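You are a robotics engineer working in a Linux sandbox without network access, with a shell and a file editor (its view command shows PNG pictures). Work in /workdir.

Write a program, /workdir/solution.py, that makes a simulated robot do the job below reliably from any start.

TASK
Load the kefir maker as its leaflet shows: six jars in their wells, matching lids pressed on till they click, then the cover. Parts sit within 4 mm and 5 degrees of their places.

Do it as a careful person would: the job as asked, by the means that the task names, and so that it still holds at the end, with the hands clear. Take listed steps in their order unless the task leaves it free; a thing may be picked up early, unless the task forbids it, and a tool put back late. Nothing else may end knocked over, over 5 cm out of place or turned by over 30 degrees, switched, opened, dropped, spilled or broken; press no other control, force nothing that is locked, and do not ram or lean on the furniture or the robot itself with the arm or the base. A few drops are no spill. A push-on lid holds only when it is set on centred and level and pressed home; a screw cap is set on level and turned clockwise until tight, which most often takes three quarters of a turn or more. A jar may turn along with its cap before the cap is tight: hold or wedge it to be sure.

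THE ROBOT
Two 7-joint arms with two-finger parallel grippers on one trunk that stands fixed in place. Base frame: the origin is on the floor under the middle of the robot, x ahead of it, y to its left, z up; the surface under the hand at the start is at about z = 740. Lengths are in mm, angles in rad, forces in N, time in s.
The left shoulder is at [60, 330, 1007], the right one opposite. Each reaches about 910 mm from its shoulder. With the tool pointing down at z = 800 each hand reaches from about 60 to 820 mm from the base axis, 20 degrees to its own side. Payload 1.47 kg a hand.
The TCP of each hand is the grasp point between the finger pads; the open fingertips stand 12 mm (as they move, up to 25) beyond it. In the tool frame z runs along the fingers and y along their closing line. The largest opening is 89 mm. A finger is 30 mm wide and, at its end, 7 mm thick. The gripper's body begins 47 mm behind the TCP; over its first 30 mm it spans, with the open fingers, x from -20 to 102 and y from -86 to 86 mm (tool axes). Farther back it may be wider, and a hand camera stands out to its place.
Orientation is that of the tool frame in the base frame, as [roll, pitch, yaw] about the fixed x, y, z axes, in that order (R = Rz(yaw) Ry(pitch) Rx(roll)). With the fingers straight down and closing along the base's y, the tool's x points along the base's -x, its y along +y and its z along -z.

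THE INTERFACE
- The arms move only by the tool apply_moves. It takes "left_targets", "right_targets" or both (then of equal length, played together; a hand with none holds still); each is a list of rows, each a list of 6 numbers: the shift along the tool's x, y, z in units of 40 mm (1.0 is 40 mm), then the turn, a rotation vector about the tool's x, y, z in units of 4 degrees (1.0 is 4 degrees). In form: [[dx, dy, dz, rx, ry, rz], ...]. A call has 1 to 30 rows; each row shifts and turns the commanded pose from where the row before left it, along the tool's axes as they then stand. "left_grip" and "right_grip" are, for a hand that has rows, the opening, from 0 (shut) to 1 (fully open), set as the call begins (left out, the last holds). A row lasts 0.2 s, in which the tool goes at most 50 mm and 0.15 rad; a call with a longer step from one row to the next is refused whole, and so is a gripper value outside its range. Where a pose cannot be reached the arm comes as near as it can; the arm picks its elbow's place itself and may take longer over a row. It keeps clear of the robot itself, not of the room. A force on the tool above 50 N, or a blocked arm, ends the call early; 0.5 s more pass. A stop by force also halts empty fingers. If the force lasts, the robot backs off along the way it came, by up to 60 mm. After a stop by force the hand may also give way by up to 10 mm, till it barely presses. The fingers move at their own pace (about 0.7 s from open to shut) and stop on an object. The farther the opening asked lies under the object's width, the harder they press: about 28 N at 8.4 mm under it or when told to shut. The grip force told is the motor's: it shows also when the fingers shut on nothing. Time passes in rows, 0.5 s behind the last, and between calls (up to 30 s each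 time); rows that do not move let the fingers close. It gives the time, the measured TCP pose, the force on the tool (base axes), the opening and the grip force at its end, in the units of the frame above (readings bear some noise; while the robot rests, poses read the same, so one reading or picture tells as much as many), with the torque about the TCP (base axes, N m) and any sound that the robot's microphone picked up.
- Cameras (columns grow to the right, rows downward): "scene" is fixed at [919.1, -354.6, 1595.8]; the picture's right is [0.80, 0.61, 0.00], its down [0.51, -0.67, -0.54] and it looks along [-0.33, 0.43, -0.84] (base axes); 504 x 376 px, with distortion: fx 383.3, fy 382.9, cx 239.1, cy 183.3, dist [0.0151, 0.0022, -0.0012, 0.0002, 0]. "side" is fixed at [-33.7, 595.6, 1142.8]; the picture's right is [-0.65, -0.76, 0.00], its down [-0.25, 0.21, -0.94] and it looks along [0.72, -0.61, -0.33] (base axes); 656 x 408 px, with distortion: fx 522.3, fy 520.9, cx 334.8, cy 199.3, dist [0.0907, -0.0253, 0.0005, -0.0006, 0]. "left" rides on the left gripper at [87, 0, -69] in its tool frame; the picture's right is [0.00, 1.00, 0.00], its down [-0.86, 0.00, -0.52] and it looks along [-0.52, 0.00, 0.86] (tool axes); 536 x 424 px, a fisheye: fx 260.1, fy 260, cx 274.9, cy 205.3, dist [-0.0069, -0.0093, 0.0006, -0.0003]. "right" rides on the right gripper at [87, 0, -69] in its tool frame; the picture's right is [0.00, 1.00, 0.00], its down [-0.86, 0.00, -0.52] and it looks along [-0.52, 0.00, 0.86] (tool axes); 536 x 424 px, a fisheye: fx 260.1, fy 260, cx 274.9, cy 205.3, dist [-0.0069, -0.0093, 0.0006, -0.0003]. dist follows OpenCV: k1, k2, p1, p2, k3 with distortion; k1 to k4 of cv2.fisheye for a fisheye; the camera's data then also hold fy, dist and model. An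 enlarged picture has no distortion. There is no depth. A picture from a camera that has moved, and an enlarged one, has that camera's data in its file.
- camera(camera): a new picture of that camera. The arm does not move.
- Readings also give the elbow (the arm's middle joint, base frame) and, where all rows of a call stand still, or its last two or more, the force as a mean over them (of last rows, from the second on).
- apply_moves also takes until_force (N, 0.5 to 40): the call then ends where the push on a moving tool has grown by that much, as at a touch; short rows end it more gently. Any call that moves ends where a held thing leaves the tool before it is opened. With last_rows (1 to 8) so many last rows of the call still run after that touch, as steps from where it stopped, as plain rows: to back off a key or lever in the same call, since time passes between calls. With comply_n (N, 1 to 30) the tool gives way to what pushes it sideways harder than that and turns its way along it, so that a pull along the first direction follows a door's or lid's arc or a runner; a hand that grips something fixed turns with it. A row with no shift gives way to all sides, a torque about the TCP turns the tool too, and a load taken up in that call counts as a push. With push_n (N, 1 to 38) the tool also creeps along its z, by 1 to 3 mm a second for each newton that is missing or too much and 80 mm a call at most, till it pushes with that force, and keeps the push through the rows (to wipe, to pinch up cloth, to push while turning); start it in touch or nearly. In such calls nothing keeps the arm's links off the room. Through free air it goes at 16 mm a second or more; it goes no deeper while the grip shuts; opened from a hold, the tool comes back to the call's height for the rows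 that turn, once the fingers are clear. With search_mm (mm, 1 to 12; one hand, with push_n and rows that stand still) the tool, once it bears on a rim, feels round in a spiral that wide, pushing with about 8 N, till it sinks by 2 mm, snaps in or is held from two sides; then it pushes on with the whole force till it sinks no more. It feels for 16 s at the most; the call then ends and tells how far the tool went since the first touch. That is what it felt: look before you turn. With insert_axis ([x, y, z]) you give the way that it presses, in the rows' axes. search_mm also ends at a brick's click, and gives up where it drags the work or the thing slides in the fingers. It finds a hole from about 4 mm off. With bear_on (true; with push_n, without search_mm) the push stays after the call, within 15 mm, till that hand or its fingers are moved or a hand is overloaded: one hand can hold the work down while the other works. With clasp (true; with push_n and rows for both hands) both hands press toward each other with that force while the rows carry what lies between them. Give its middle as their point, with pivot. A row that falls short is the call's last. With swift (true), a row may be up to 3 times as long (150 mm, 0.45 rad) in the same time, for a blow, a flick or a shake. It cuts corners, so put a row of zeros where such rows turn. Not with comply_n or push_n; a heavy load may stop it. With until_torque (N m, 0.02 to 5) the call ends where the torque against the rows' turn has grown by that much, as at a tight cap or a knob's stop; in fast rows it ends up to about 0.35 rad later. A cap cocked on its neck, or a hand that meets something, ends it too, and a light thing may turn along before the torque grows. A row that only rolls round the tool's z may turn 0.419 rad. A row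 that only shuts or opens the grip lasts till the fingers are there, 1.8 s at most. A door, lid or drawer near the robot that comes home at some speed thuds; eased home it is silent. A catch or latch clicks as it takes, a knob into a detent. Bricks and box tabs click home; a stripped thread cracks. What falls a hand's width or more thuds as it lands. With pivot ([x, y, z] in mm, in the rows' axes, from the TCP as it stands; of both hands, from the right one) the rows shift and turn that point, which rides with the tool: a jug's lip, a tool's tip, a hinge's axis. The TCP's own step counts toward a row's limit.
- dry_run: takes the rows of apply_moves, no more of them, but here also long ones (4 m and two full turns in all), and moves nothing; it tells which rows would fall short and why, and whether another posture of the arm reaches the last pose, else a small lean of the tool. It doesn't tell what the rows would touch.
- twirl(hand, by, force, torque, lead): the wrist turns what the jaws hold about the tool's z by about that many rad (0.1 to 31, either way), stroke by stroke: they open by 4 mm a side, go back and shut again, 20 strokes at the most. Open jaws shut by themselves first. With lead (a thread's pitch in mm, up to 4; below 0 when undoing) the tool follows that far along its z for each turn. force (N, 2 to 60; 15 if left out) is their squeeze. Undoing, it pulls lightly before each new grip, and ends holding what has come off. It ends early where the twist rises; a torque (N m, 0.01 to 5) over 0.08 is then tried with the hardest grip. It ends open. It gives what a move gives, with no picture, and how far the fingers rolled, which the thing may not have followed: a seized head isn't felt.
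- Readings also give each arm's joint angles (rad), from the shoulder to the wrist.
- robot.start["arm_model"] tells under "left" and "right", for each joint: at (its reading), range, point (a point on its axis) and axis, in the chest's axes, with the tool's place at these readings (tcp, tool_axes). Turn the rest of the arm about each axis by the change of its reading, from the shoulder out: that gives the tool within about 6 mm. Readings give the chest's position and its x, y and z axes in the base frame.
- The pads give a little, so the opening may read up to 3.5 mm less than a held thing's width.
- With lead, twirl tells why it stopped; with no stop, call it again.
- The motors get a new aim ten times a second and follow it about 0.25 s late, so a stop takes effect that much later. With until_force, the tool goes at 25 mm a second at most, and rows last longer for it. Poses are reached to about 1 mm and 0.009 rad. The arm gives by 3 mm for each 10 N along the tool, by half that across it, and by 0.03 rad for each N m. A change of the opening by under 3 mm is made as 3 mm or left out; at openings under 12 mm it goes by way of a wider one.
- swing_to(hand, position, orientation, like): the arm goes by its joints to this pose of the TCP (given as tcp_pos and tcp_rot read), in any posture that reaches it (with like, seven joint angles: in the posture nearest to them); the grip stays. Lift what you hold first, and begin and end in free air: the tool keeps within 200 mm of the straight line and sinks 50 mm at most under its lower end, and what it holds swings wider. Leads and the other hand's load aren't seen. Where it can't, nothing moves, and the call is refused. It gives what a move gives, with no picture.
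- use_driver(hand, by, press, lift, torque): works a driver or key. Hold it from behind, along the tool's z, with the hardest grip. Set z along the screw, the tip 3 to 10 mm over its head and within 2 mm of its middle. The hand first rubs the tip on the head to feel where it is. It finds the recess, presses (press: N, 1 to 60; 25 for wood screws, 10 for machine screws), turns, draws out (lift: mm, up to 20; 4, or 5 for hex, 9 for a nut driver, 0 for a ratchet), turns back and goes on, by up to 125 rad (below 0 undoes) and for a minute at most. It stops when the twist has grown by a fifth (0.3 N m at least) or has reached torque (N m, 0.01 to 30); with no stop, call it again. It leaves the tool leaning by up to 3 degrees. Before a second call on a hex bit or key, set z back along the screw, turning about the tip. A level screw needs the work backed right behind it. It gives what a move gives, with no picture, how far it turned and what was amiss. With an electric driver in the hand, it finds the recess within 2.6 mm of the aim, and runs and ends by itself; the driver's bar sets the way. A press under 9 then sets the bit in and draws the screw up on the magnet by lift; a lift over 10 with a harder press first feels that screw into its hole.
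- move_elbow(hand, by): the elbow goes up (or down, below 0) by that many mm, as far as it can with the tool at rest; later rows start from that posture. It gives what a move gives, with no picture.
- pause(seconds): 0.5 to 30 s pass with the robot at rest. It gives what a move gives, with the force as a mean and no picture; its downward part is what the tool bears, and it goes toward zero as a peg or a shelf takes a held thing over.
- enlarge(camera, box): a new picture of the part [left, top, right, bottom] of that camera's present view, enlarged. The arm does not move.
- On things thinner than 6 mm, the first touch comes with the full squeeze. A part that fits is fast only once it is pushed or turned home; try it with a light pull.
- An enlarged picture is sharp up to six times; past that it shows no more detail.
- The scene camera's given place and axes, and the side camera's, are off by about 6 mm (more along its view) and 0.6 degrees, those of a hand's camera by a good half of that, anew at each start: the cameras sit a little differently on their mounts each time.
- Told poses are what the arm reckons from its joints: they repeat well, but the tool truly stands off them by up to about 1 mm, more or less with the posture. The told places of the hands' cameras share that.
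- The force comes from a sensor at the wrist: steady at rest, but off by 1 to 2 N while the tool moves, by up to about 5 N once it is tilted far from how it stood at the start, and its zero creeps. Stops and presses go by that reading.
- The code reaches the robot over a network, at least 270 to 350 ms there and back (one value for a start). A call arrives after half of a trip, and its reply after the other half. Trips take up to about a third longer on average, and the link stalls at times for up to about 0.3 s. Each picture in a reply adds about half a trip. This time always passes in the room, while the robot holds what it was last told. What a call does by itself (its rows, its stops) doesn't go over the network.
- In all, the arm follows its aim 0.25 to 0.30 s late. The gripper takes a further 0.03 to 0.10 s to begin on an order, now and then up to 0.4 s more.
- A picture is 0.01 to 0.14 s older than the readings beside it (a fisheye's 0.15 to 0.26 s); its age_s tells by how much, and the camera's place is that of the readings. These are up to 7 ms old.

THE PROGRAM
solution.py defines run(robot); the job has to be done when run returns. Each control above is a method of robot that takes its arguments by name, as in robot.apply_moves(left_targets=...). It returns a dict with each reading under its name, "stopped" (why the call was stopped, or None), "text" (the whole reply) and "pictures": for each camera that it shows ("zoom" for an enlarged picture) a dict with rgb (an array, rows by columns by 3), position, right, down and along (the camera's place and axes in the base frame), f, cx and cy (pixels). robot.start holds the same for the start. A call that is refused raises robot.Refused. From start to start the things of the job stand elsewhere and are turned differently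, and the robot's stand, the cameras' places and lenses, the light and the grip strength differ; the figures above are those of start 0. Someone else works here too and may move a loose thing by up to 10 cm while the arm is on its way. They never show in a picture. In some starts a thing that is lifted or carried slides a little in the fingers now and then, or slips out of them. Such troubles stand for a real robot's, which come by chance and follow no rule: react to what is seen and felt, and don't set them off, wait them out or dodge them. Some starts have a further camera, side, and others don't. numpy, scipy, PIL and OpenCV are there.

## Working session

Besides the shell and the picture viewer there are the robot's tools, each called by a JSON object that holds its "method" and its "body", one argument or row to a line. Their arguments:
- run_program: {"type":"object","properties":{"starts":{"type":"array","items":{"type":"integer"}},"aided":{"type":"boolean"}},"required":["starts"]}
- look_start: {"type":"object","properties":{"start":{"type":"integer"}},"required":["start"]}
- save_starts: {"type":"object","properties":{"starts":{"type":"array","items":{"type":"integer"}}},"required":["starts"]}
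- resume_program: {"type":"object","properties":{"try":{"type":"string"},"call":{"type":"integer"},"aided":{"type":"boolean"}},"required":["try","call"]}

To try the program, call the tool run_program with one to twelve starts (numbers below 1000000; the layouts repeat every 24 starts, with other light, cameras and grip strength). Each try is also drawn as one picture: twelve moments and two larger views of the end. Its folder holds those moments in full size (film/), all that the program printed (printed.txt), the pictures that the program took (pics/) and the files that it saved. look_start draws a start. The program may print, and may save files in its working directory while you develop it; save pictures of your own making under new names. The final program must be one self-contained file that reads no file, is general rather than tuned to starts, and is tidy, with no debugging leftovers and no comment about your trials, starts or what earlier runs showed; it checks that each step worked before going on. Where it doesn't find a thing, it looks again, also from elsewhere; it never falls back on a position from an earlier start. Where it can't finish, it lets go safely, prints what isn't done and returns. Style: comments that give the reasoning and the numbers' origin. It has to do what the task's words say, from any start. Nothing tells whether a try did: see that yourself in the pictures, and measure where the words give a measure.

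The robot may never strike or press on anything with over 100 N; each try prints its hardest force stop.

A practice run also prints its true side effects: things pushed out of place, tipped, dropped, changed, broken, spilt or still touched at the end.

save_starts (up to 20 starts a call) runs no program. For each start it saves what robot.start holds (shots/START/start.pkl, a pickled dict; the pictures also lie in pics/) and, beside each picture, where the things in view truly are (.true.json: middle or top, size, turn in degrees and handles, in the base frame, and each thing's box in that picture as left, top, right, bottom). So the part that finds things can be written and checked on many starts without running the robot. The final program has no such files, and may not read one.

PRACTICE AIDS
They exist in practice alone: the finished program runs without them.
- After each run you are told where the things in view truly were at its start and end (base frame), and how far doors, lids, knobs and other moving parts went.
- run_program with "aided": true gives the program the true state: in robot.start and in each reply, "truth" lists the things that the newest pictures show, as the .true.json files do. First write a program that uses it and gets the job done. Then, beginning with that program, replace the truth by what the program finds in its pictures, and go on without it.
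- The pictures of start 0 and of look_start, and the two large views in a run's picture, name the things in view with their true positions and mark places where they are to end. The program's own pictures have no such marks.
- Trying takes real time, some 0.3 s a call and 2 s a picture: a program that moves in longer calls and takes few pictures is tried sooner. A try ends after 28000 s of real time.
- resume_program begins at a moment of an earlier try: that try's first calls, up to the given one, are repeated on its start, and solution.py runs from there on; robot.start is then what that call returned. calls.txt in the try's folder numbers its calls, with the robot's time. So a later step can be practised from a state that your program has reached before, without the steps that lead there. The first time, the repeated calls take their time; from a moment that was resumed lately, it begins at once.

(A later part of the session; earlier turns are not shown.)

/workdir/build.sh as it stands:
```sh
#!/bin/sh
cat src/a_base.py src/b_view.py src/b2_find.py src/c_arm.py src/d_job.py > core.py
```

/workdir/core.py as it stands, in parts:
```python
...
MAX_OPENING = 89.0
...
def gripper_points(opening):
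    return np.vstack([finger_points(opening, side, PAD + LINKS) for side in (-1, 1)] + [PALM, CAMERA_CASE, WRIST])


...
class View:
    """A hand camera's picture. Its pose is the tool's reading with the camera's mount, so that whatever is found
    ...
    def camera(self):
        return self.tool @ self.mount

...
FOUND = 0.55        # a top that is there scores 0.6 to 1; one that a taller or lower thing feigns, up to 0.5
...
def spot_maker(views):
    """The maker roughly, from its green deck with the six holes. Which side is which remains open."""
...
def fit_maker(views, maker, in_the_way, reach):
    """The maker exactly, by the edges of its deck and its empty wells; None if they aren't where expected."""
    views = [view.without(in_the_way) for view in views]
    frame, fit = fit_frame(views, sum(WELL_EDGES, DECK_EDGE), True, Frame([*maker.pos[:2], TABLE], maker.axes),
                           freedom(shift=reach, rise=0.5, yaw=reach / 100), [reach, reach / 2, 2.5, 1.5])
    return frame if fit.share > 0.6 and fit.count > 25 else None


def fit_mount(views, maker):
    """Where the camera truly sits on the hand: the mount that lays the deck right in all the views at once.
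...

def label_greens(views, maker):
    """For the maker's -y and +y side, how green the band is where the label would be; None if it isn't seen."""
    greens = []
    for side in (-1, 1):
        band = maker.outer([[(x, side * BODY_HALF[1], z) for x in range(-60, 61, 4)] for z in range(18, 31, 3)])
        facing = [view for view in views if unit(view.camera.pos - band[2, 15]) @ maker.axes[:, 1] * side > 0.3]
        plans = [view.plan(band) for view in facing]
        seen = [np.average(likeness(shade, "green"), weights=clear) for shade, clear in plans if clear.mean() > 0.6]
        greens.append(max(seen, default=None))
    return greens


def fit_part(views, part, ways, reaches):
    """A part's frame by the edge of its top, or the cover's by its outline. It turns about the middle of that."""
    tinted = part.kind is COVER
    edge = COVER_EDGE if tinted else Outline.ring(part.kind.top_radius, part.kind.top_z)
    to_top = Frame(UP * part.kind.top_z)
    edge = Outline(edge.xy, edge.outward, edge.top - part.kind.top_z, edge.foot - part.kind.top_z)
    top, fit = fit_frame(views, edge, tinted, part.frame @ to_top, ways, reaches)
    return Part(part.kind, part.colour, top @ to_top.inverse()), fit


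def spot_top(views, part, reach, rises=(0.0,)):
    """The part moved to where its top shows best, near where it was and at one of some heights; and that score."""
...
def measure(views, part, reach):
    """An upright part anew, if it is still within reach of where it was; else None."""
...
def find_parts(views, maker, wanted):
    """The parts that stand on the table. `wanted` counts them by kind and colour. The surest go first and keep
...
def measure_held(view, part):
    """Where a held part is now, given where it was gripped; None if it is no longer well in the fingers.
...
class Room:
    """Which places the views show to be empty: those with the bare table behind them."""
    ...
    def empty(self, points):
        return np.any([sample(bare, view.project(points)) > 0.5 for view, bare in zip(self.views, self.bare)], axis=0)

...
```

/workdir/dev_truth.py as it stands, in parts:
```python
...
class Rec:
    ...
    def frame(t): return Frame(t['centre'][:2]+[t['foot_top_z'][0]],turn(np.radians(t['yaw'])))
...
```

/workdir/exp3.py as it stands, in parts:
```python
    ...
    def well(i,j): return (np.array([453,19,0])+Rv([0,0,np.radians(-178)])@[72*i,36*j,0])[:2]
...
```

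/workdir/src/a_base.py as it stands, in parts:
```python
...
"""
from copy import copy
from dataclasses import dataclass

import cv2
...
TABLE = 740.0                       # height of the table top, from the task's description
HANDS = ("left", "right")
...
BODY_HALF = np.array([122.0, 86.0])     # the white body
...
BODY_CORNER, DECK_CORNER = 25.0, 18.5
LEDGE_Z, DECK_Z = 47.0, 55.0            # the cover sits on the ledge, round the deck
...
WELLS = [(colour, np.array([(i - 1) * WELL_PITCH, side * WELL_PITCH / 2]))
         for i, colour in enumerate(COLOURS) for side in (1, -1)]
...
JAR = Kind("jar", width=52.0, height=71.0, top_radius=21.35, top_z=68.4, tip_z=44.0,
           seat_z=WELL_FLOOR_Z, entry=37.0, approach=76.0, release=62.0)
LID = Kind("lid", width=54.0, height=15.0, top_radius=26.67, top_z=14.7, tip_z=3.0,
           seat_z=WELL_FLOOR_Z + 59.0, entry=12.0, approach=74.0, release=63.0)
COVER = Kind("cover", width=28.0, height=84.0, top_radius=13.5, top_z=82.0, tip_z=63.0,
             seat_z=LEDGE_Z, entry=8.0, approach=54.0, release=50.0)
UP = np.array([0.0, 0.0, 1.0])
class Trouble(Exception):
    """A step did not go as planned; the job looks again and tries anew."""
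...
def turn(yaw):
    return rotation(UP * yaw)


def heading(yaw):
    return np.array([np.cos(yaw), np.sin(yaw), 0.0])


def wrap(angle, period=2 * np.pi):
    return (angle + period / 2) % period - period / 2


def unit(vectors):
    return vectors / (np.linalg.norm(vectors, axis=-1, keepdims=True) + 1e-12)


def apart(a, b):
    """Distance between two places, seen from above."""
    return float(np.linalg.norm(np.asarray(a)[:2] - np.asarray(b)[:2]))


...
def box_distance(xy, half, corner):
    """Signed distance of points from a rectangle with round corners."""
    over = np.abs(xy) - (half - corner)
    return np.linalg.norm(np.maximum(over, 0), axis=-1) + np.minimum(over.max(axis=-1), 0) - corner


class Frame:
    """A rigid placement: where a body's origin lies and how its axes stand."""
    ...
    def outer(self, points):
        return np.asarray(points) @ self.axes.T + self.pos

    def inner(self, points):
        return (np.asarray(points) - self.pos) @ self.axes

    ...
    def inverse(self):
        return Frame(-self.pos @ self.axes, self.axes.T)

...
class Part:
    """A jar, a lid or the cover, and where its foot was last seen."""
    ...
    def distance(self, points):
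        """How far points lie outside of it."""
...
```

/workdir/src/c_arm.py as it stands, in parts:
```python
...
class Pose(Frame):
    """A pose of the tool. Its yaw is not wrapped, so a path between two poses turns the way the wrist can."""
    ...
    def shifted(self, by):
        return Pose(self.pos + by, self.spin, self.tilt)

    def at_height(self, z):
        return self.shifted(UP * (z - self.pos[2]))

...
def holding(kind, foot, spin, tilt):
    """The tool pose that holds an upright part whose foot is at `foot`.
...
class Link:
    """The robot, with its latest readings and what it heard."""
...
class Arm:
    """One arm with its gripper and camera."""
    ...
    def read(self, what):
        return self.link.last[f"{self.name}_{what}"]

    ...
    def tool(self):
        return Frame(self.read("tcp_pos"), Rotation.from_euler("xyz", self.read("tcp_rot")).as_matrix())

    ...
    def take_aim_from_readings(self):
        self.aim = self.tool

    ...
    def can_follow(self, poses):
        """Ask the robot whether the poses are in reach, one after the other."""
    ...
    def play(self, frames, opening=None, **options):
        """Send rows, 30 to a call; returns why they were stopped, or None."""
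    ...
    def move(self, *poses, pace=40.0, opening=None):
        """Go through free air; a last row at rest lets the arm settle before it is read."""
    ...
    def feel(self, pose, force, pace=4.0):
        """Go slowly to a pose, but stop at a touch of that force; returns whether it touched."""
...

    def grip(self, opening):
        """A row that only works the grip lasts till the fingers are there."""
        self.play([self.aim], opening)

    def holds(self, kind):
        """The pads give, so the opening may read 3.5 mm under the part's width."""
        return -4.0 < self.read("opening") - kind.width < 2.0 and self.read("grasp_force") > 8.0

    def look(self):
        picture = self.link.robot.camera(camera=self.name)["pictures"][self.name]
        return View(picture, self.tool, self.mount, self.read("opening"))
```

View /workdir/v/a.png

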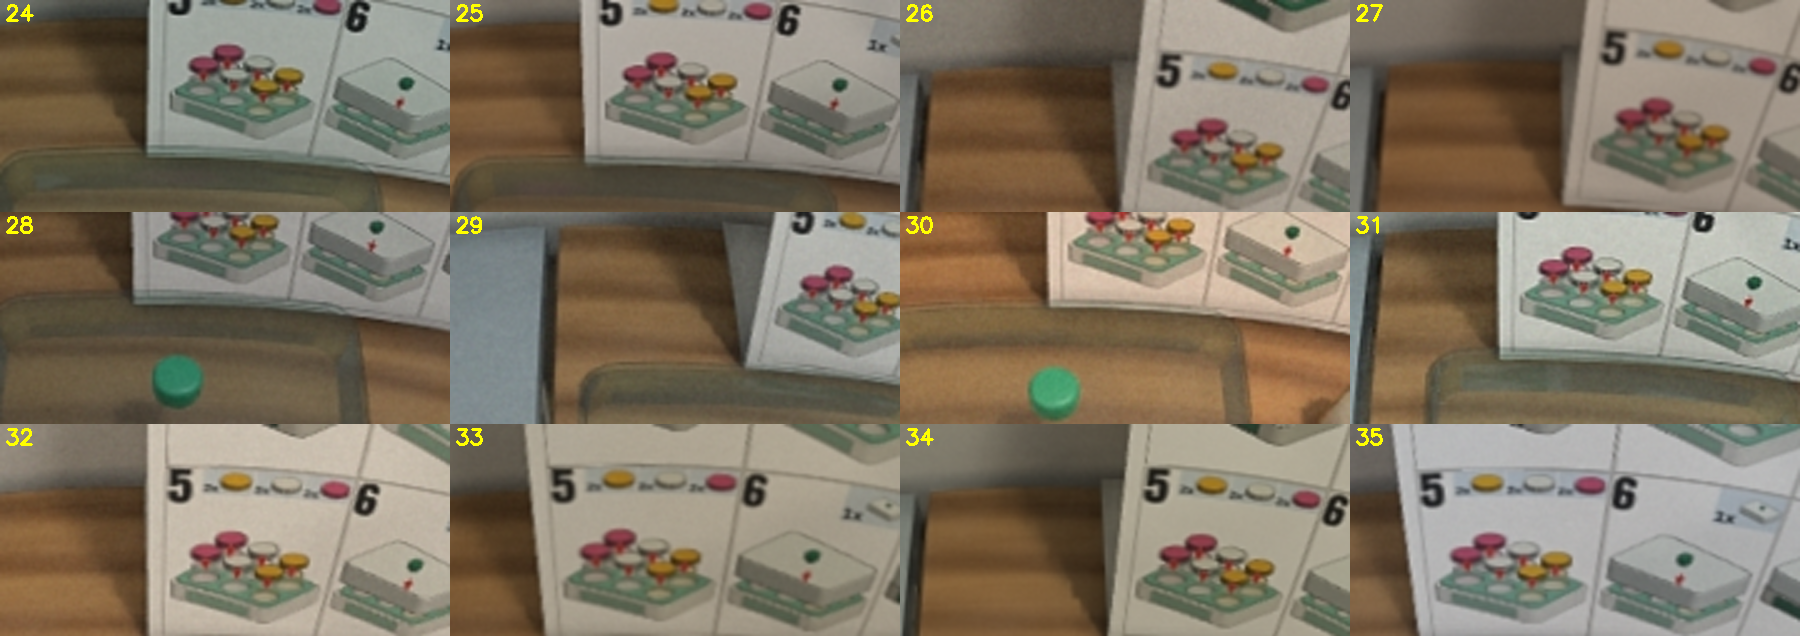

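```bash
cd /workdir && python3 - <<'E'
s=open('src/b2_find.py').read()
a=s.index("def label_greens"); b=s.index("def fit_part(")
s=s[:a]+'''def label_side(views, maker):
    """-1 or 1 for the side of the maker's y axis that bears the label, or 0 if the views don't tell.

    The label covers the middle 150 mm of a long side, from 12 to 40 mm up. It has under half the red of the white
    body beside it (-0.7 or less in the log); on the plain side the two differ by shading alone.
    """
    votes = 0
    along = np.arange(-96.0, 97.0, 2.0)
    for side in (-1, 1):
        band = maker.outer([[(x, side * BODY_HALF[1], z) for x in along] for z in (18, 22, 26, 30, 34)])
        for view in views:
            if side * unit(view.camera.pos - band.mean(axis=(0, 1))) @ maker.axes[:, 1] < 0.35:
                continue
            shade, clear = view.plan(band)
            middle, ends = (shade[..., 0][(clear > 0.99) & part] for part in (abs(along) < 70, abs(along) > 80))
            if middle.size > 200 and ends.size > 30:
                darker = np.median(ends) - np.median(middle)
                votes += side if darker > 0.5 else -side if darker < 0.25 else 0
    return int(np.sign(votes))


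'''+s[b:]
open('src/b2_find.py','w').write(s)
E
cat > src/d_job.py <<'E'


# ---------------------------------------------------------------------------------------------------- planning

CLEAR_Z = TABLE + 106.0     # whatever travels keeps over this: a lidded jar in its well ends 92 mm up
SIGHT_BACK = 78.0           # so far short of its seat, a held part doesn't hide the seat from the camera
WRIST_RANGE = 2.15          # how far the tool may spin from the outward direction
TILTS = np.radians([0, 10, 20, 30, 38, 46])     # a tilted tool reaches farther
SPINS = np.radians(np.arange(-210, 211, 7.5))


@dataclass
class Seat:
    """A place in the maker for one part."""
    kind: Kind
    colour: str
    xy: np.ndarray
    filled: bool = False

    def part(self, maker):
        """The part as it stands once it is in this seat."""
        return Part(self.kind, self.colour, maker @ Frame([*self.xy, self.kind.seat_z]))


@dataclass
class Plan:
    """Which arm takes which part where, and how it stands at either end."""
    cost: float
    arm: Arm
    part: Part
    grasp: Pose
    goal: Part
    drop: Pose


def hover(pose, part):
    """The pose raised till the open fingers are clear of everything."""
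    return pose.shifted(UP * max(CLEAR_Z + 4.0 - part.frame.pos[2] - part.kind.tip_z, 40.0))


def carried(pose, part):
    """The pose raised till the held part is clear of everything."""
    return pose.shifted(UP * max(CLEAR_Z - part.frame.pos[2], 16.0))


def sighting(pose, part):
    """From where the camera sees both the held part and its seat. The cover can be seen through."""
    return carried(pose, part).shifted(-heading(pose.spin) * (0.0 if part.kind is COVER else SIGHT_BACK))


class Planner:
    """Chooses grips by the room that they leave round the gripper and by the arm's comfort."""

    def __init__(self, maker, parts, room):
        self.maker, self.parts, self.room = maker, parts, room

    def clearance(self, points, but):
        """The least gap to the maker and the parts. Fingers may skim the deck, whose height is known well."""
        local = self.maker.inner(points)
        gaps = [np.maximum(box_distance(local[:, :2], BODY_HALF, BODY_CORNER), local[:, 2] - DECK_Z + 7.0)]
        gaps += [part.distance(points) for part in self.parts
                 if apart(part.top, but.top) > 10.0 and apart(part.top, but.top) < 330.0]
        return np.min(gaps)

    def stances(self, arm, part, tilt, spins, picking):
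        """(cost, pose) for the spins at which the arm can hold the part where it stands, cheapest first."""
        skin = gripper_points(part.kind.approach if picking else part.kind.release)
        stances = []
        for spin in spins:
            pose = holding(part.kind, part.frame.pos, spin, tilt)
            twist = abs(spin - arm.outward(pose.pos))
            if twist > WRIST_RANGE:
                continue
            slack = min(map(arm.slack, (pose, hover(pose, part), (carried if picking else sighting)(pose, part))))
            if slack < 12.0:
                continue
            points = pose.outer(skin)
            gap = self.clearance(points, part)
            if gap < 2.5:
                continue
            cost = 0.3 * max(14.0 - gap, 0.0) ** 2 + 0.2 * max(50.0 - slack, 0.0) + 2.0 * twist
            if picking:     # things that the job doesn't know may stand near: prefer room that was seen empty
                low = points[points[:, 2] < TABLE + 130.0]
                cost += 60.0 * np.mean(~self.room.empty(low))
            stances.append((cost, pose))
        return sorted(stances, key=lambda stance: stance[0])

    def plans(self, arms, parts, goals):
        """For each arm, tilt, part and goal the best pair of stances; the same tilt at both keeps the part upright."""
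        plans = []
        for arm, tilt, part in product(arms, TILTS, parts):
            grasps = self.stances(arm, part, tilt, SPINS, picking=True)
            for goal in goals if grasps else []:
                if part.kind is COVER:      # the only part whose yaw matters; either way round fits
                    swing = wrap(goal.frame.yaw - part.frame.yaw, np.pi) + np.pi * np.arange(-1, 2)
                    pairs = [(grasp, drop) for grasp in grasps
                             for drop in self.stances(arm, goal, tilt, grasp[1].spin + swing, picking=False)]
                else:
                    pairs = product(grasps, self.stances(arm, goal, tilt, SPINS, picking=False))
                options = [Plan(a + b + 3.0 * abs(drop.spin - grasp.spin) + 30.0 * tilt, arm, part, grasp, goal, drop)
                           for (a, grasp), (b, drop) in pairs]
                plans += sorted(options, key=lambda plan: plan.cost)[:1]
        return sorted(plans, key=lambda plan: plan.cost)


# --------------------------------------------------------------------------------------------------------- job

NADIR = np.radians(30.0)    # at this tilt the hand's camera looks straight down
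SURVEY = [(400.0, 250.0), (620.0, 230.0), (500.0, 30.0)]    # for the left hand; between them they see its half
TOUCH, PUSH, SNAP = 6.0, 12.0, 26.0     # to feel, to seat a jar or the cover, and for a lid, which snaps at 20 N
MAX_TROUBLES = 14


class Job:
    def __init__(self, robot):
        self.link = Link(robot)
        self.arms = [Arm(self.link, name) for name in HANDS]
        self.out = list(self.arms)      # the arms that are over the table
        self.seats = [Seat(kind, colour, xy) for kind in (JAR, LID) for colour, xy in WELLS]
        self.seats.append(Seat(COVER, "green", np.zeros(2)))
        self.maker = self.room = None
        self.loose = []
        self.in_hand = None             # the plan whose part is in the fingers

    @property
    def open_seats(self):
        return [seat for seat in self.seats if not seat.filled]

    @property
    def seated(self):
        return [seat.part(self.maker) for seat in self.seats if seat.filled]

    def work(self):
        troubles, in_doubt = 0, True
        while self.open_seats and troubles < MAX_TROUBLES:
            try:
                if in_doubt:
                    self.empty_hands()
                    self.take_stock(troubles)
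                    in_doubt = False
                else:
                    self.load_next()
            except Trouble as trouble:
                print(f"Looking again, for {trouble}.")
                troubles, in_doubt = troubles + 1, True

    # Only one arm is over the table at a time.

    def way_to(self, arm, pose):
        """Up, across and down to a pose, with empty fingers."""
        top = max(arm.pose.pos[2], TABLE + 150.0)
        if pose.pos[2] > top:
            return [arm.pose.at_height(top), pose]
        return [arm.pose.at_height(top), pose.at_height(min(top, pose.pos[2] + 60.0)), pose]

    def park(self, arm):
        aside = Pose([400.0, arm.side * 450.0, TABLE + 310.0], -arm.side * 0.3, 0.3)
        arm.move(arm.pose.at_height(max(arm.pose.pos[2], TABLE + 210.0)), aside)
        self.out.remove(arm)

    def go(self, arm, pose, opening=MAX_OPENING):
        for other in [other for other in self.out if other is not arm]:
            self.park(other)
        self.out = [arm]
        arm.move(*self.way_to(arm, pose), opening=opening)

    def look_from(self, arm, pos, spin=None, tilt=NADIR):
        """A picture from a place, or from as near to it as the arm gets."""
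        outward = arm.outward(pos)
        pose = Pose(pos, outward if spin is None else spin, tilt)
        while arm.slack(pose) < 25.0:
            pose = pose.shifted(-10.0 * heading(outward))
        self.go(arm, pose)
        return arm.look()

    # Taking stock

    def take_stock(self, attempt):
        """Look over the whole table, from other places at each attempt, and find everything anew."""
        aside = 40.0 * heading(2.4 * attempt) * (attempt > 0)
        arms = sorted(self.arms, key=lambda arm: (arm not in self.out, arm.side))
        views = {arm: [self.look_from(arm, aside + [x, arm.side * y, TABLE + 300.0], spin=0.0) for x, y in SURVEY]
                 for arm in arms}
        survey = [view for arm in arms for view in views[arm]]
        maker = spot_maker(survey)
        for arm in reversed(arms):
            if not arm.calibrated:
                self.calibrate(arm, views[arm], maker)
        maker = fit_maker(survey, maker, [], 10.0)
        if maker is None:
            raise Trouble("the maker's deck doesn't show well")
        self.maker = self.face_label(maker, survey)
        self.room = Room(survey)
        self.check_seats(survey)
        self.loose = find_parts(survey, self.maker, Counter((seat.kind, seat.colour) for seat in self.open_seats))

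    def calibrate(self, arm, survey, maker):
        """Close views of the deck with the hand spun far either way fix the camera's mount, as do the far ones."""
        outward = arm.outward(maker.pos)
        close = [self.look_from(arm, maker.pos + UP * height, outward + spin, 0.0)
                 for spin, height in ((-1.8, 160.0), (0.0, 200.0), (1.8, 160.0))]
        arm.mount, arm.calibrated = fit_mount(close + survey, maker), True
        for view in survey:
            view.mount = arm.mount

    def face_label(self, maker, survey):
        """The maker's frame with the label toward -y. Nobody turns it round, so that is looked for only once."""
        flipped = Frame(maker.pos, maker.axes @ turn(np.pi))
        if self.maker is not None:
            return maker if abs(wrap(maker.yaw - self.maker.yaw)) < np.pi / 2 else flipped
        posts = [(arm, maker.outer([along, side * 200.0, 190.0]))
                 for arm in self.arms for side in (-1, 1) for along in (0.0, 60.0, -60.0)]
        posts.sort(key=lambda post: apart(post[1], [420.0, post[0].side * 150.0]) + 150.0 * (post[0] not in self.out))
        for arm, pos in posts[:6]:
            side = label_side([self.look_from(arm, pos - 40.0 * heading(arm.outward(pos)))], maker)
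            if side:
                return maker if side < 0 else flipped
        raise Trouble("the maker's label is not to be seen")

    def check_seats(self, views):
        """A jar counts as loaded if it is seen in its well; a lid, if it was pressed on and is still there."""
        for jar, lid in zip(self.seats[:6], self.seats[6:12]):
            lid.filled = lid.filled and spot_top(views, lid.part(self.maker), 4.0)[1] > 0.4
            jar.filled = lid.filled or spot_top(views, jar.part(self.maker), 4.0)[1] > FOUND

    # Loading

    def load_next(self):
        """The leaflet's next step. Within a step (two jars of a colour, or all the lids) the order is free."""
        first = self.open_seats[0]
        seats = [seat for seat in self.open_seats if (seat.kind, seat.colour) == (first.kind, first.colour)]
        parts = [part for part in self.loose if (part.kind, part.colour) == (first.kind, first.colour)]
        if not parts:
            raise Trouble(f"no {first.part(self.maker)} is in sight")
        goals = [seat.part(self.maker) for seat in seats]
        plan = self.choose(parts, goals)
        seat = seats[goals.index(plan.goal)]
        held = self.pick(plan)
        self.place(plan, held)
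        self.loose.remove(plan.part)
        seat.filled = True
        print(f"The {plan.part} is in place.")

    def choose(self, parts, goals):
        """The cheapest plan that the robot agrees it can follow. A change of arms costs a little."""
        plans = Planner(self.maker, self.loose + self.seated, self.room).plans(self.arms, parts, goals)
        for plan in sorted(plans, key=lambda plan: plan.cost + 6.0 * (plan.arm not in self.out))[:10]:
            way = self.way_to(plan.arm, hover(plan.grasp, plan.part))
            way += [plan.grasp, carried(plan.grasp, plan.part), sighting(plan.drop, plan.goal), plan.drop]
            if plan.arm.can_follow(way):
                return plan
        raise Trouble(f"no hand can bring a {parts[0]} to its place")

    def pick(self, plan):
        """Grip the part; returns its frame in the tool's. It is looked for from above, and again between the
        open fingers, for someone may move it meanwhile."""
        arm, part, kind = plan.arm, plan.part, plan.part.kind
        self.go(arm, hover(plan.grasp, part), kind.approach)
        part = measure([arm.look()], part, 12.0)
        if part is None:
            raise Trouble(f"the {plan.part} is not where it was")
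        plan.grasp = holding(kind, part.frame.pos, plan.grasp.spin, plan.grasp.tilt)
        if apart(plan.grasp.pos, arm.aim.pos) > 3.0:
            arm.move(hover(plan.grasp, part))
        if arm.feel(plan.grasp, TOUCH, pace=5.0):
            raise Trouble(f"the fingers met something on their way to the {part}")
        part = measure([arm.look()], part, 5.0)
        if part is None:
            raise Trouble(f"the {plan.part} is not between the fingers")
        self.in_hand = plan
        arm.grip(0.0)
        if not arm.holds(kind):
            raise Trouble(f"the grip on the {part} failed")
        held = arm.tool.inverse() @ part.frame
        held.pos[1] = 0.0       # the fingers centre it
        return held

    def sight(self, view, goal, held):
        """The seat as this view shows it. A lid goes by its jar's top, since the jar has play in its well."""
        maker = fit_maker([view], self.maker, self.seated + ([] if goal.kind is COVER else [held]), 6.0)
        if maker is None:
            raise Trouble("the maker is not where it was")
        goal = Part(goal.kind, goal.colour, maker @ self.maker.inverse() @ goal.frame)
        self.maker = Frame([*maker.pos[:2], TABLE], maker.axes)
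        if goal.kind is not LID:
            return goal
        below = UP * (LID.seat_z - JAR.seat_z)
        jar = measure([view], Part(JAR, goal.colour, Frame(goal.frame.pos - below)), 4.0)
        if jar is None:
            raise Trouble(f"the {goal.colour} jar doesn't show in its well")
        return Part(LID, goal.colour, Frame(jar.frame.pos + below))

    def place(self, plan, held):
        """Carry the part to its seat, measure both in one picture, set it in, let go and look that it is there."""
        arm, kind = plan.arm, plan.part.kind
        arm.move(carried(plan.grasp, plan.part), sighting(plan.drop, plan.goal), pace=30.0)
        view = arm.look()
        part = measure_held(view, Part(kind, plan.part.colour, view.tool @ held))
        if part is None or not arm.holds(kind):
            raise Trouble(f"the {plan.part} is no longer well in the fingers")
        goal = self.sight(view, plan.goal, part)
        held = view.tool.inverse() @ part.frame
        lean = np.arcsin(part.frame.axes[:, 2] @ heading(plan.drop.spin))
        askew = wrap(goal.frame.yaw - part.frame.yaw, np.pi) if kind is COVER else 0.0
        pose = Pose(plan.drop.pos, plan.drop.spin + askew, plan.drop.tilt + lean * (abs(lean) > 0.025))
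        pose = pose.shifted(goal.frame.pos - (pose @ held).pos)
        arm.move(carried(pose, goal), pose.shifted(UP * (kind.entry + 6.0)), pace=25.0)
        pose = pose.shifted((goal.frame.pos - (arm.tool @ held).pos) * [1, 1, 0])
        arm.move(pose.shifted(UP * (kind.entry + 5.0)))
        self.insert(arm, pose, goal)
        self.let_go(arm, goal)
        seen = measure([arm.look()], goal, 6.0)
        if seen is None or apart(seen.top, goal.top) > 3.5 or abs(wrap(seen.frame.yaw - goal.frame.yaw)) > 0.06:
            raise Trouble(f"the {goal} doesn't sit right")

    def insert(self, arm, pose, goal):
        """Lower the part by feel to the pose at which it is home. If it lands on a rim, feel round for the way in."""
        def high():
            return arm.tool.pos[2] - pose.pos[2]

        self.link.sounds.clear()
        if not arm.feel(pose.shifted(-UP * 8.0), TOUCH, pace=4.0):
            raise Trouble(f"the {goal} met no seat")
        if high() > 4.0:
            arm.search(PUSH, 4.0)
        if high() > 4.0 and goal.kind is not LID:
            arm.feel(arm.pose.shifted(-UP * 45.0), PUSH, pace=3.0)
        if high() > 4.0:
            raise Trouble(f"the {goal} doesn't go in")
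        for force in (SNAP, SNAP + 10.0) if goal.kind is LID else ():
            if not any("snap" in sound for sound in self.link.sounds):
                arm.feel(arm.pose.shifted(-UP * 30.0), force, pace=2.0)

    def let_go(self, arm, part):
        arm.grip(part.kind.release)
        self.in_hand = None
        arm.move(hover(arm.pose, part).shifted(UP * 20.0), pace=25.0)

    def empty_hands(self):
        """Set a held part back where it was taken, and draw the open fingers straight up."""
        plan, self.in_hand = self.in_hand, None
        for arm in self.out:
            arm.wake()
            if plan and plan.arm is arm and arm.read("opening") > 10.0:
                above = carried(plan.grasp, plan.part).shifted(UP * 15.0)
                arm.move(arm.pose.at_height(max(above.pos[2], arm.pose.pos[2])), above, pace=25.0)
                arm.feel(plan.grasp.shifted(-UP * 8.0), TOUCH, pace=5.0)
                arm.grip(plan.part.kind.approach)
            if arm.pose.pos[2] < TABLE + 170.0:
                arm.move(arm.pose.at_height(TABLE + 170.0), pace=25.0)

    def finish(self):
        """Leave the hands empty and clear, and say what is left undone."""
        try:
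            self.empty_hands()
            for arm in list(self.out):
                self.park(arm)
        except Trouble as trouble:
            print(f"The hands may not be clear, for {trouble}.")
        undone = [f"{seat.colour} {seat.kind.name}" for seat in self.open_seats]
        print("Not in place: " + ", ".join(undone) if undone else "The kefir maker is loaded and covered.")


def run(robot):
    job = Job(robot)
    try:
        job.work()
    finally:
        job.finish()
E
python3 - <<'E'
s=open('/workdir/src/a_base.py').read()
s=s.replace('from copy import copy\nfrom dataclasses import dataclass\n','from collections import Counter\nfrom copy import copy\nfrom dataclasses import dataclass\nfrom itertools import product\n'); open('/workdir/src/a_base.py','w').write(s)
s=open('/workdir/src/c_arm.py').read()
s=s.replace('''    def grip(self, opening):''','''    def search(self, force, width):
        """Bear down on what is under the held part and feel round in a spiral till the part sinks in."""
        down = [float(share) for share in -UP @ self.aim.axes]
        self.play([self.aim] * 3, push_n=force, search_mm=width, insert_axis=down)
        self.take_aim_from_readings()

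    def wake(self):
        """After a stop: a row at rest, which takes up a stop that is still due and brings fresh readings."""
        self.play([self.aim])

    def grip(self, opening):''')
open('/workdir/src/c_arm.py','w').write(s)
E
cat > dev_wrap.py <<'E'


# ======================================================================================= development only
import pickle, sys, traceback
np.set_printoptions(precision=1, suppress=True, linewidth=200)
_shots, _log, _link, _brief = [], open("log.txt", "w"), [], []
_print = print
def log(*a):
    _print("%6.1f" % (_link[0].last["time"] if _link else 0), *a, file=_log, flush=True)
def print(*a):
    log("**", *a)
    if "in place." not in a[0] or "Not" in a[0]: _brief.append("%d:%s" % (_link[0].last["time"], a[0].replace("Looking again, for ", "")))
def _show(x):
    if isinstance(x, Part): return "%s%s%s" % (x, x.frame.pos, " lean %.1f" % np.degrees(x.frame.lean) if x.frame.lean > .01 else "")
    if isinstance(x, Pose): return "P%s/%.0f/%.0f" % (x.pos, np.degrees(x.spin), np.degrees(x.tilt))
    if isinstance(x, Frame): return "F%s/%.1f" % (x.pos, np.degrees(x.yaw))
    if isinstance(x, Plan): return "plan %.0f %s %s %s -> %s %s" % (x.cost, x.arm.name, _show(x.part), _show(x.grasp), _show(x.goal), _show(x.drop))
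    if isinstance(x, (list, tuple)): return "[" + ", ".join(map(_show, x)) + "]"
    if isinstance(x, (float, np.floating)): return "%.2f" % x
    if isinstance(x, (View, Job, Arm, Fit)): return "."
    return str(x)
def _trace(owner, name, args=True):
    f = owner[name] if isinstance(owner, dict) else getattr(owner, name)
    def g(*a, **k):
        r = f(*a, **k); log(name, _show([x for x in a if isinstance(x, (Part, Frame, float))]) if args else "", "=>", _show(r)); return r
    if isinstance(owner, dict): owner[name] = g
    else: setattr(owner, name, g)
for _n in ("measure", "measure_held", "fit_maker", "label_side", "find_parts", "spot_maker"): _trace(globals(), _n)
_trace(Job, "choose", False); _trace(Job, "sight")
_look = Arm.look
def _look2(self):
    r = self.link.robot.camera(camera=self.name); p = r["pictures"][self.name]
    tag = sys._getframe(1).f_code.co_name
    if tag == "look_from": tag = sys._getframe(2).f_code.co_name
    _shots.append(dict(tag=tag, hand=self.name, picture=p, pos=self.tool.pos, axes=self.tool.axes, mpos=self.mount.pos, maxes=self.mount.axes, opening=self.read("opening"), truth=r.get("truth"), time=self.link.last["time"]))
    log("shot", len(_shots) - 1, tag)
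    return View(p, self.tool, self.mount, self.read("opening"))
Arm.look = _look2
_apply = Link.apply
def _apply2(self, **k):
    if not _link: _link.append(self)
    r = _apply(self, **k); h = "left" if "left_targets" in k else "right"; l = self.last
    if r or l.get("heard") or len(k) > 1 and set(k) - {h + "_targets"} != {h + "_grip"} or k.get(h + "_grip") == 0:
        log("   ", h[0], {a: b for a, b in k.items() if "targets" not in a and a != "insert_axis"}, np.array(l[h + "_tcp_pos"]), "F", l[h + "_contact_force"], "op", l[h + "_opening"], l[h + "_grasp_force"], l.get("heard", ""), (r or "")[:200].replace("\n", " "))
    return r
Link.apply = _apply2
_insert = Job.insert
def _insert2(self, arm, pose, goal):
    log("insert", _show(pose)); _insert(self, arm, pose, goal); log("inserted", arm.tool.pos - pose.pos)
Job.insert = _insert2
_run = run
def run(robot):
    try:
        _run(robot)
    except Exception:
        log(traceback.format_exc()); _brief.append("CRASH " + traceback.format_exc()[-300:])
    finally:
        pickle.dump(_shots, open("shots.pkl", "wb")); _print(" | ".join(_brief)[-700:])
E
sh build.sh; cat core.py dev_wrap.py > solution.py; python3 -c "import core"; python3 -m pyflakes core.py 2>&1 | head
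```

```text
python3.13: No module named pyflakes
```

{"method": "run_program", "body": {
  "starts": [36,37],
  "aided": true
}}

```text
start 36: the program ran to its end; ended at 765 s after 353 calls; force stops 1, the hardest at 53 N; side effects: none; picture: runs/013_start36/film.png
truly, at the start (base frame, mm): kefir maker middle [591.0, -59.0, 767.0], turned -89.0 degrees; kefir maker cover middle [788.0, 154.0, 782.0], turned -89.0 degrees; cherry kefir jar middle [701.0, -301.0, 775.0], turned 17.0 degrees; cherry kefir jar middle [814.0, -265.0, 775.0], turned 63.0 degrees; plain kefir jar middle [611.0, -315.0, 775.0], turned -94.0 degrees; plain kefir jar middle [750.0, -182.0, 775.0], turned 166.0 degrees; apricot kefir jar middle [596.0, -238.0, 775.0], turned 9.0 degrees; apricot kefir jar middle [474.0, -331.0, 775.0], turned -8.0 degrees; kefir jar lid middle [572.0, 156.0, 747.0], turned 101.0 degrees; kefir jar lid middle [433.0, 110.0, 747.0], turned 51.0 degrees; kefir jar lid middle [748.0, -71.0, 747.0], turned -87.0 degrees; kefir jar lid middle [655.0, 189.0, 747.0], turned 82.0 degrees; kefir jar lid middle [503.0, 243.0, 747.0], turned 0.0 degrees; kefir jar lid middle [652.0, 112.0, 747.0], turned 90.0 degrees; corner post middle [510.0, -412.0, 797.0], turned -90.0 degrees; corner post middle [510.0, -454.0, 797.0], turned -90.0 degrees
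truly, at the end (base frame, mm): kefir maker middle [591.0, -59.0, 767.0], turned -89.0 degrees; kefir maker cover middle [788.0, 154.0, 782.0], turned -89.0 degrees; cherry kefir jar middle [626.0, 14.0, 793.0], turned 17.0 degrees; cherry kefir jar middle [554.0, 13.0, 793.0], turned 63.0 degrees; plain kefir jar middle [556.0, -60.0, 793.0], turned -93.0 degrees; plain kefir jar middle [745.0, -73.0, 775.0], turned 160.0 degrees; apricot kefir jar middle [557.0, -132.0, 793.0], turned 8.0 degrees; apricot kefir jar middle [630.0, -129.0, 793.0], turned 36.0 degrees; kefir jar lid middle [626.0, 14.0, 825.0], turned 117.0 degrees; kefir jar lid middle [554.0, 13.0, 825.0], turned 58.0 degrees; kefir jar lid middle [745.0, -73.0, 807.0], turned -83.0 degrees; kefir jar lid middle [655.0, 189.0, 747.0], turned 82.0 degrees; kefir jar lid middle [503.0, 243.0, 747.0], turned 0.0 degrees; kefir jar lid middle [652.0, 112.0, 747.0], turned 90.0 degrees; corner post middle [510.0, -454.0, 797.0], turned -90.0 degrees; corner post middle [510.0, -412.0, 797.0], turned -90.0 degrees
9:the right arm stopped: stopped in row 15 (right hand): the force on the tool passed its limit at 53 N (the readings are from after the stop); the commanded pose is now the measured one. | 429:no white jar is in sight. | 460:no white jar is in sight. | 491:the maker's deck doesn't show well. | 518:no white jar is in sight. | 549:no white jar is in sight. | 579:the maker's deck doesn't show well. | 606:no white jar is in sight. | 638:the maker's deck doesn't show well. | 665:no white jar is in sight. | 696:no white jar is in sight. | 727:the maker's deck doesn't show well. | 754:no white jar is in sight. | 764:Not in place: white jar, white lid, white lid, yellow lid, yellow lid, green cover

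start 37: the program ran to its end; ended at 664 s after 319 calls; force stops 0; side effects: none; picture: runs/013_start37/film.png
truly, at the start (base frame, mm): kefir maker middle [528.0, -59.0, 767.0], turned -93.0 degrees; kefir maker cover middle [740.0, 155.0, 782.0], turned -90.0 degrees; cherry kefir jar middle [777.0, -198.0, 775.0], turned 83.0 degrees; cherry kefir jar middle [857.0, -298.0, 775.0], turned 127.0 degrees; plain kefir jar middle [387.0, -242.0, 775.0], turned 104.0 degrees; plain kefir jar middle [722.0, -281.0, 775.0], turned 91.0 degrees; apricot kefir jar middle [545.0, -243.0, 775.0], turned -83.0 degrees; apricot kefir jar middle [649.0, -243.0, 775.0], turned 79.0 degrees; kefir jar lid middle [598.0, 208.0, 747.0], turned 92.0 degrees; kefir jar lid middle [585.0, 308.0, 747.0], turned -161.0 degrees; kefir jar lid middle [723.0, -37.0, 747.0], turned 36.0 degrees; kefir jar lid middle [463.0, 176.0, 747.0], turned 164.0 degrees; kefir jar lid middle [370.0, 184.0, 747.0], turned -173.0 degrees; kefir jar lid middle [580.0, 128.0, 747.0], turned 76.0 degrees; corner post middle [460.0, -412.0, 797.0], turned -90.0 degrees; corner post middle [460.0, -454.0, 797.0], turned -90.0 degrees
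truly, at the end (base frame, mm): kefir maker middle [528.0, -59.0, 767.0], turned -93.0 degrees; kefir maker cover middle [740.0, 155.0, 782.0], turned -90.0 degrees; cherry kefir jar middle [568.0, 12.0, 793.0], turned 90.0 degrees; cherry kefir jar middle [496.0, 15.0, 793.0], turned 126.0 degrees; plain kefir jar middle [493.0, -56.0, 793.0], turned 103.0 degrees; plain kefir jar middle [565.0, -60.0, 793.0], turned 113.0 degrees; apricot kefir jar middle [489.0, -129.0, 793.0], turned -82.0 degrees; apricot kefir jar middle [560.0, -133.0, 793.0], turned 104.0 degrees; kefir jar lid middle [597.0, 208.0, 747.0], turned 90.0 degrees; kefir jar lid middle [585.0, 308.0, 747.0], turned -161.0 degrees; kefir jar lid middle [723.0, -37.0, 747.0], turned 36.0 degrees; kefir jar lid middle [463.0, 176.0, 747.0], turned 164.0 degrees; kefir jar lid middle [370.0, 184.0, 747.0], turned -173.0 degrees; kefir jar lid middle [580.0, 128.0, 747.0], turned 76.0 degrees; corner post middle [460.0, -454.0, 797.0], turned -90.0 degrees; corner post middle [460.0, -412.0, 797.0], turned -90.0 degrees
294:the pink lid doesn't go in. | 338:the maker's deck doesn't show well. | 364:the maker's deck doesn't show well. | 390:the maker's deck doesn't show well. | 417:the maker's deck doesn't show well. | 443:the maker's deck doesn't show well. | 470:the maker's deck doesn't show well. | 497:the maker's deck doesn't show well. | 523:the maker's deck doesn't show well. | 551:the maker's deck doesn't show well. | 578:the maker's deck doesn't show well. | 604:the maker's deck doesn't show well. | 630:the maker's deck doesn't show well. | 658:the maker's deck doesn't show well. | 664:Not in place: pink lid, pink lid, white lid, white lid, yellow lid, yellow lid, green cover
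```

```bash
cd /workdir && cut -c1-260 runs/013_start36/log.txt | head -75; head -12 runs/013_start36/calls.txt | cut -c1-200
```

```text
  14.4 shot 0 take_stock
  18.0 shot 1 take_stock
  21.6 shot 2 take_stock
  28.9 shot 3 take_stock
  32.5 shot 4 take_stock
  36.1 shot 5 take_stock
  36.1 spot_maker [] => F[596. -56. 740.]/90.0
  43.0 shot 6 calibrate
  47.8 shot 7 calibrate
  53.0 shot 8 calibrate
  63.5 shot 9 calibrate
  68.4 shot 10 calibrate
  73.5 shot 11 calibrate
  73.5 fit_maker [F[596. -56. 740.]/90.0, 10.00] => F[590.9 -59.  739.7]/91.6
  78.5 shot 12 face_label
  78.5 label_side [F[590.9 -59.  739.7]/91.6] => 1
  78.5 measure [cover[787.7 154.7 740. ], 6.00] => cover[787.7 154.7 740. ]
  78.5 find_parts [F[590.9 -59.  739.7]/-88.4] => [white lid[748. -70. 740.], yellow jar[ 474. -330.  740.], white jar[ 612. -314.  740.], white lid[654. 190. 740.], pink lid[572. 156. 740.], pink lid[432. 110. 740.], white jar[ 752. -182.  740.], pink jar[ 70
  78.5 choose  => plan 2 right pink jar[ 702. -300.  740.] P[ 702.  -300.   806.5]/-7/0 -> pink jar[624.9  14.  757.7] P[624.9  14.  824.3]/-7/0
  89.9 shot 13 pick
  89.9 measure [pink jar[ 702. -300.  740.], 12.00] => pink jar[ 701.5 -300.2  740. ]
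  94.1     r {'until_force': 6.0} [ 701.9 -299.7  806.7] F [-0.4, 0.6, 0.0] op 76.0 0.0  
  94.1 shot 14 pick
  94.1 measure [pink jar[ 701.5 -300.2  740. ], 5.00] => pink jar[ 701.  -300.6  740. ]
  96.7     r {'right_grip': 0.0} [ 701.8 -299.9  807.1] F [-0.4, 0.2, 0.1] op 52.0 28.0  
 101.7 shot 15 place
 101.7 measure_held [pink jar[547.6  24.8 846.3]] => pink jar[547.3  24.5 846.3]
 101.7 fit_maker [F[590.9 -59.  739.7]/-88.4, 6.00] => F[590.7 -59.3 740.3]/-88.5
 101.7 sight [pink jar[624.9  14.  757.7], pink jar[547.3  24.5 846.3]] => pink jar[624.9  13.6 758.3]
 106.7 insert P[625.2  13.9 825.4]/-7/0
 110.3     r {'until_force': 6.0} [626.8  14.2 825.3] F [-0.6, 0.0, -1.4] op 52.0 28.3  stopped in row 13 (right hand): the force on the tool changed by as much as was asked; the commanded pose now lies on the row's line, as far along as the tool got
 110.3 inserted [ 1.6  0.3 -0.1]
 113.7 shot 16 place
 113.7 measure [pink jar[624.9  13.6 758.3], 6.00] => pink jar[626.1  14.1 758.3]
 113.7 ** The pink jar is in place.
 113.7 choose  => plan 14 right pink jar[ 814. -264.  740.] P[ 812.  -264.3  810.3]/7/20 -> pink jar[552.9  11.8 758. ] P[550.9  11.5 828.3]/7/20
 118.7 shot 17 pick
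 118.7 measure [pink jar[ 814. -264.  740.], 12.00] => pink jar[ 813.2 -264.8  740. ]
 122.9     r {'until_force': 6.0} [ 811.9 -264.1  810.5] F [-0.1, 0.2, 0.5] op 76.5 0.0  
 122.9 shot 18 pick
 122.9 measure [pink jar[ 813.2 -264.8  740. ], 5.00] => pink jar[ 813.  -264.3  740. ]
 125.5     r {'right_grip': 0.0} [ 811.9 -264.7  810.2] F [-0.4, 0.5, 0.7] op 51.2 27.9  
 131.1 shot 19 place
 131.1 measure_held [pink jar[474.    2.1 846. ]] => pink jar[474.    1.9 846. ]
 131.1 fit_maker [F[590.7 -59.3 740. ]/-88.5, 6.00] => F[590.5 -58.7 740. ]/-88.3
 131.1 sight [pink jar[552.9  11.8 758. ], pink jar[474.    1.9 846. ]] => pink jar[552.4  12.2 758. ]
 136.1 insert P[551.3  11.8 828.2]/7/20
 139.6     r {'until_force': 6.0} [551.8  12.6 828.4] F [0.0, 0.1, -1.9] op 51.2 27.8  stopped in row 13 (right hand): the force on the tool changed by as much as was asked; the commanded pose now lies on the row's line, as far along as the tool got
 139.6 inserted [0.5 0.8 0.2]
 142.9 shot 20 place
 142.9 measure [pink jar[552.4  12.2 758. ], 6.00] => pink jar[553.3  12.9 758. ]
 142.9 ** The pink jar is in place.
 142.9 choose  => plan 3 right white jar[ 612. -314.  740.] P[ 612.  -314.   806.5]/60/0 -> white jar[554.5 -59.7 758. ] P[554.5 -59.7 824.5]/60/0
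 148.5 shot 21 pick
 148.5 measure [white jar[ 612. -314.  740.], 12.00] => None
 148.5 ** Looking again, for the white jar is not where it was.
 155.7 shot 22 take_stock
 159.3 shot 23 take_stock
 162.9 shot 24 take_stock
 170.4 shot 25 take_stock
 174.0 shot 26 take_stock
 177.6 shot 27 take_stock
 177.6 spot_maker [] => F[592. -56. 740.]/90.0
 177.6 fit_maker [F[592. -56. 740.]/90.0, 10.00] => F[590.8 -58.6 740.2]/91.6
 177.6 measure [cover[787.3 154.7 740. ], 6.00] => cover[787.3 154.7 740. ]
 177.6 find_parts [F[590.8 -58.6 740.2]/-88.4] => [white lid[654. 190. 740.], white lid[748. -70. 740.], pink lid[432. 110. 740.], yellow jar[ 474. -330.  740.], white jar[ 544. -290.  740.], pink lid[572. 156. 740.], white jar[ 750. -182.  740.], yellow jar[ 
 177.6 choose  => plan 4 right white jar[ 544. -290.  740.] P[ 544.  -290.   806.5]/45/0 -> white jar[554.8 -59.6 758.2] P[554.8 -59.6 824.7]/53/0
 192.1 shot 28 pick
 192.1 measure [white jar[ 544. -290.  740.], 12.00] => white jar[ 542.7 -288.9  740. ]
 196.3     r {'until_force': 6.0} [ 543.3 -287.9  805.6] F [-0.9, 0.2, 0.7] op 75.5 0.2  
 196.3 shot 29 pick
 196.3 measure [white jar[ 542.7 -288.9  740. ], 5.00] => white jar[ 542.5 -288.9  740. ]
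 198.6     r {'right_grip': 0.0} [ 543.  -288.2  805.6] F [-0.8, 0.3, 0.8] op 51.2 27.9  
 202.5 shot 30 place
 202.5 measure_held [white jar[ 507.  -121.5  846.5]] => white jar[ 506.9 -122.2  846.5]
1 0.9 s apply_moves
2 2.0 s apply_moves
3 7.9 s apply_moves
4 14.4 s apply_moves
5 14.7 s camera
6 18.0 s apply_moves
7 18.3 s camera
8 21.6 s apply_moves
9 21.9 s camera
10 26.0 s apply_moves
11 28.9 s apply_moves
12 29.2 s camera
```

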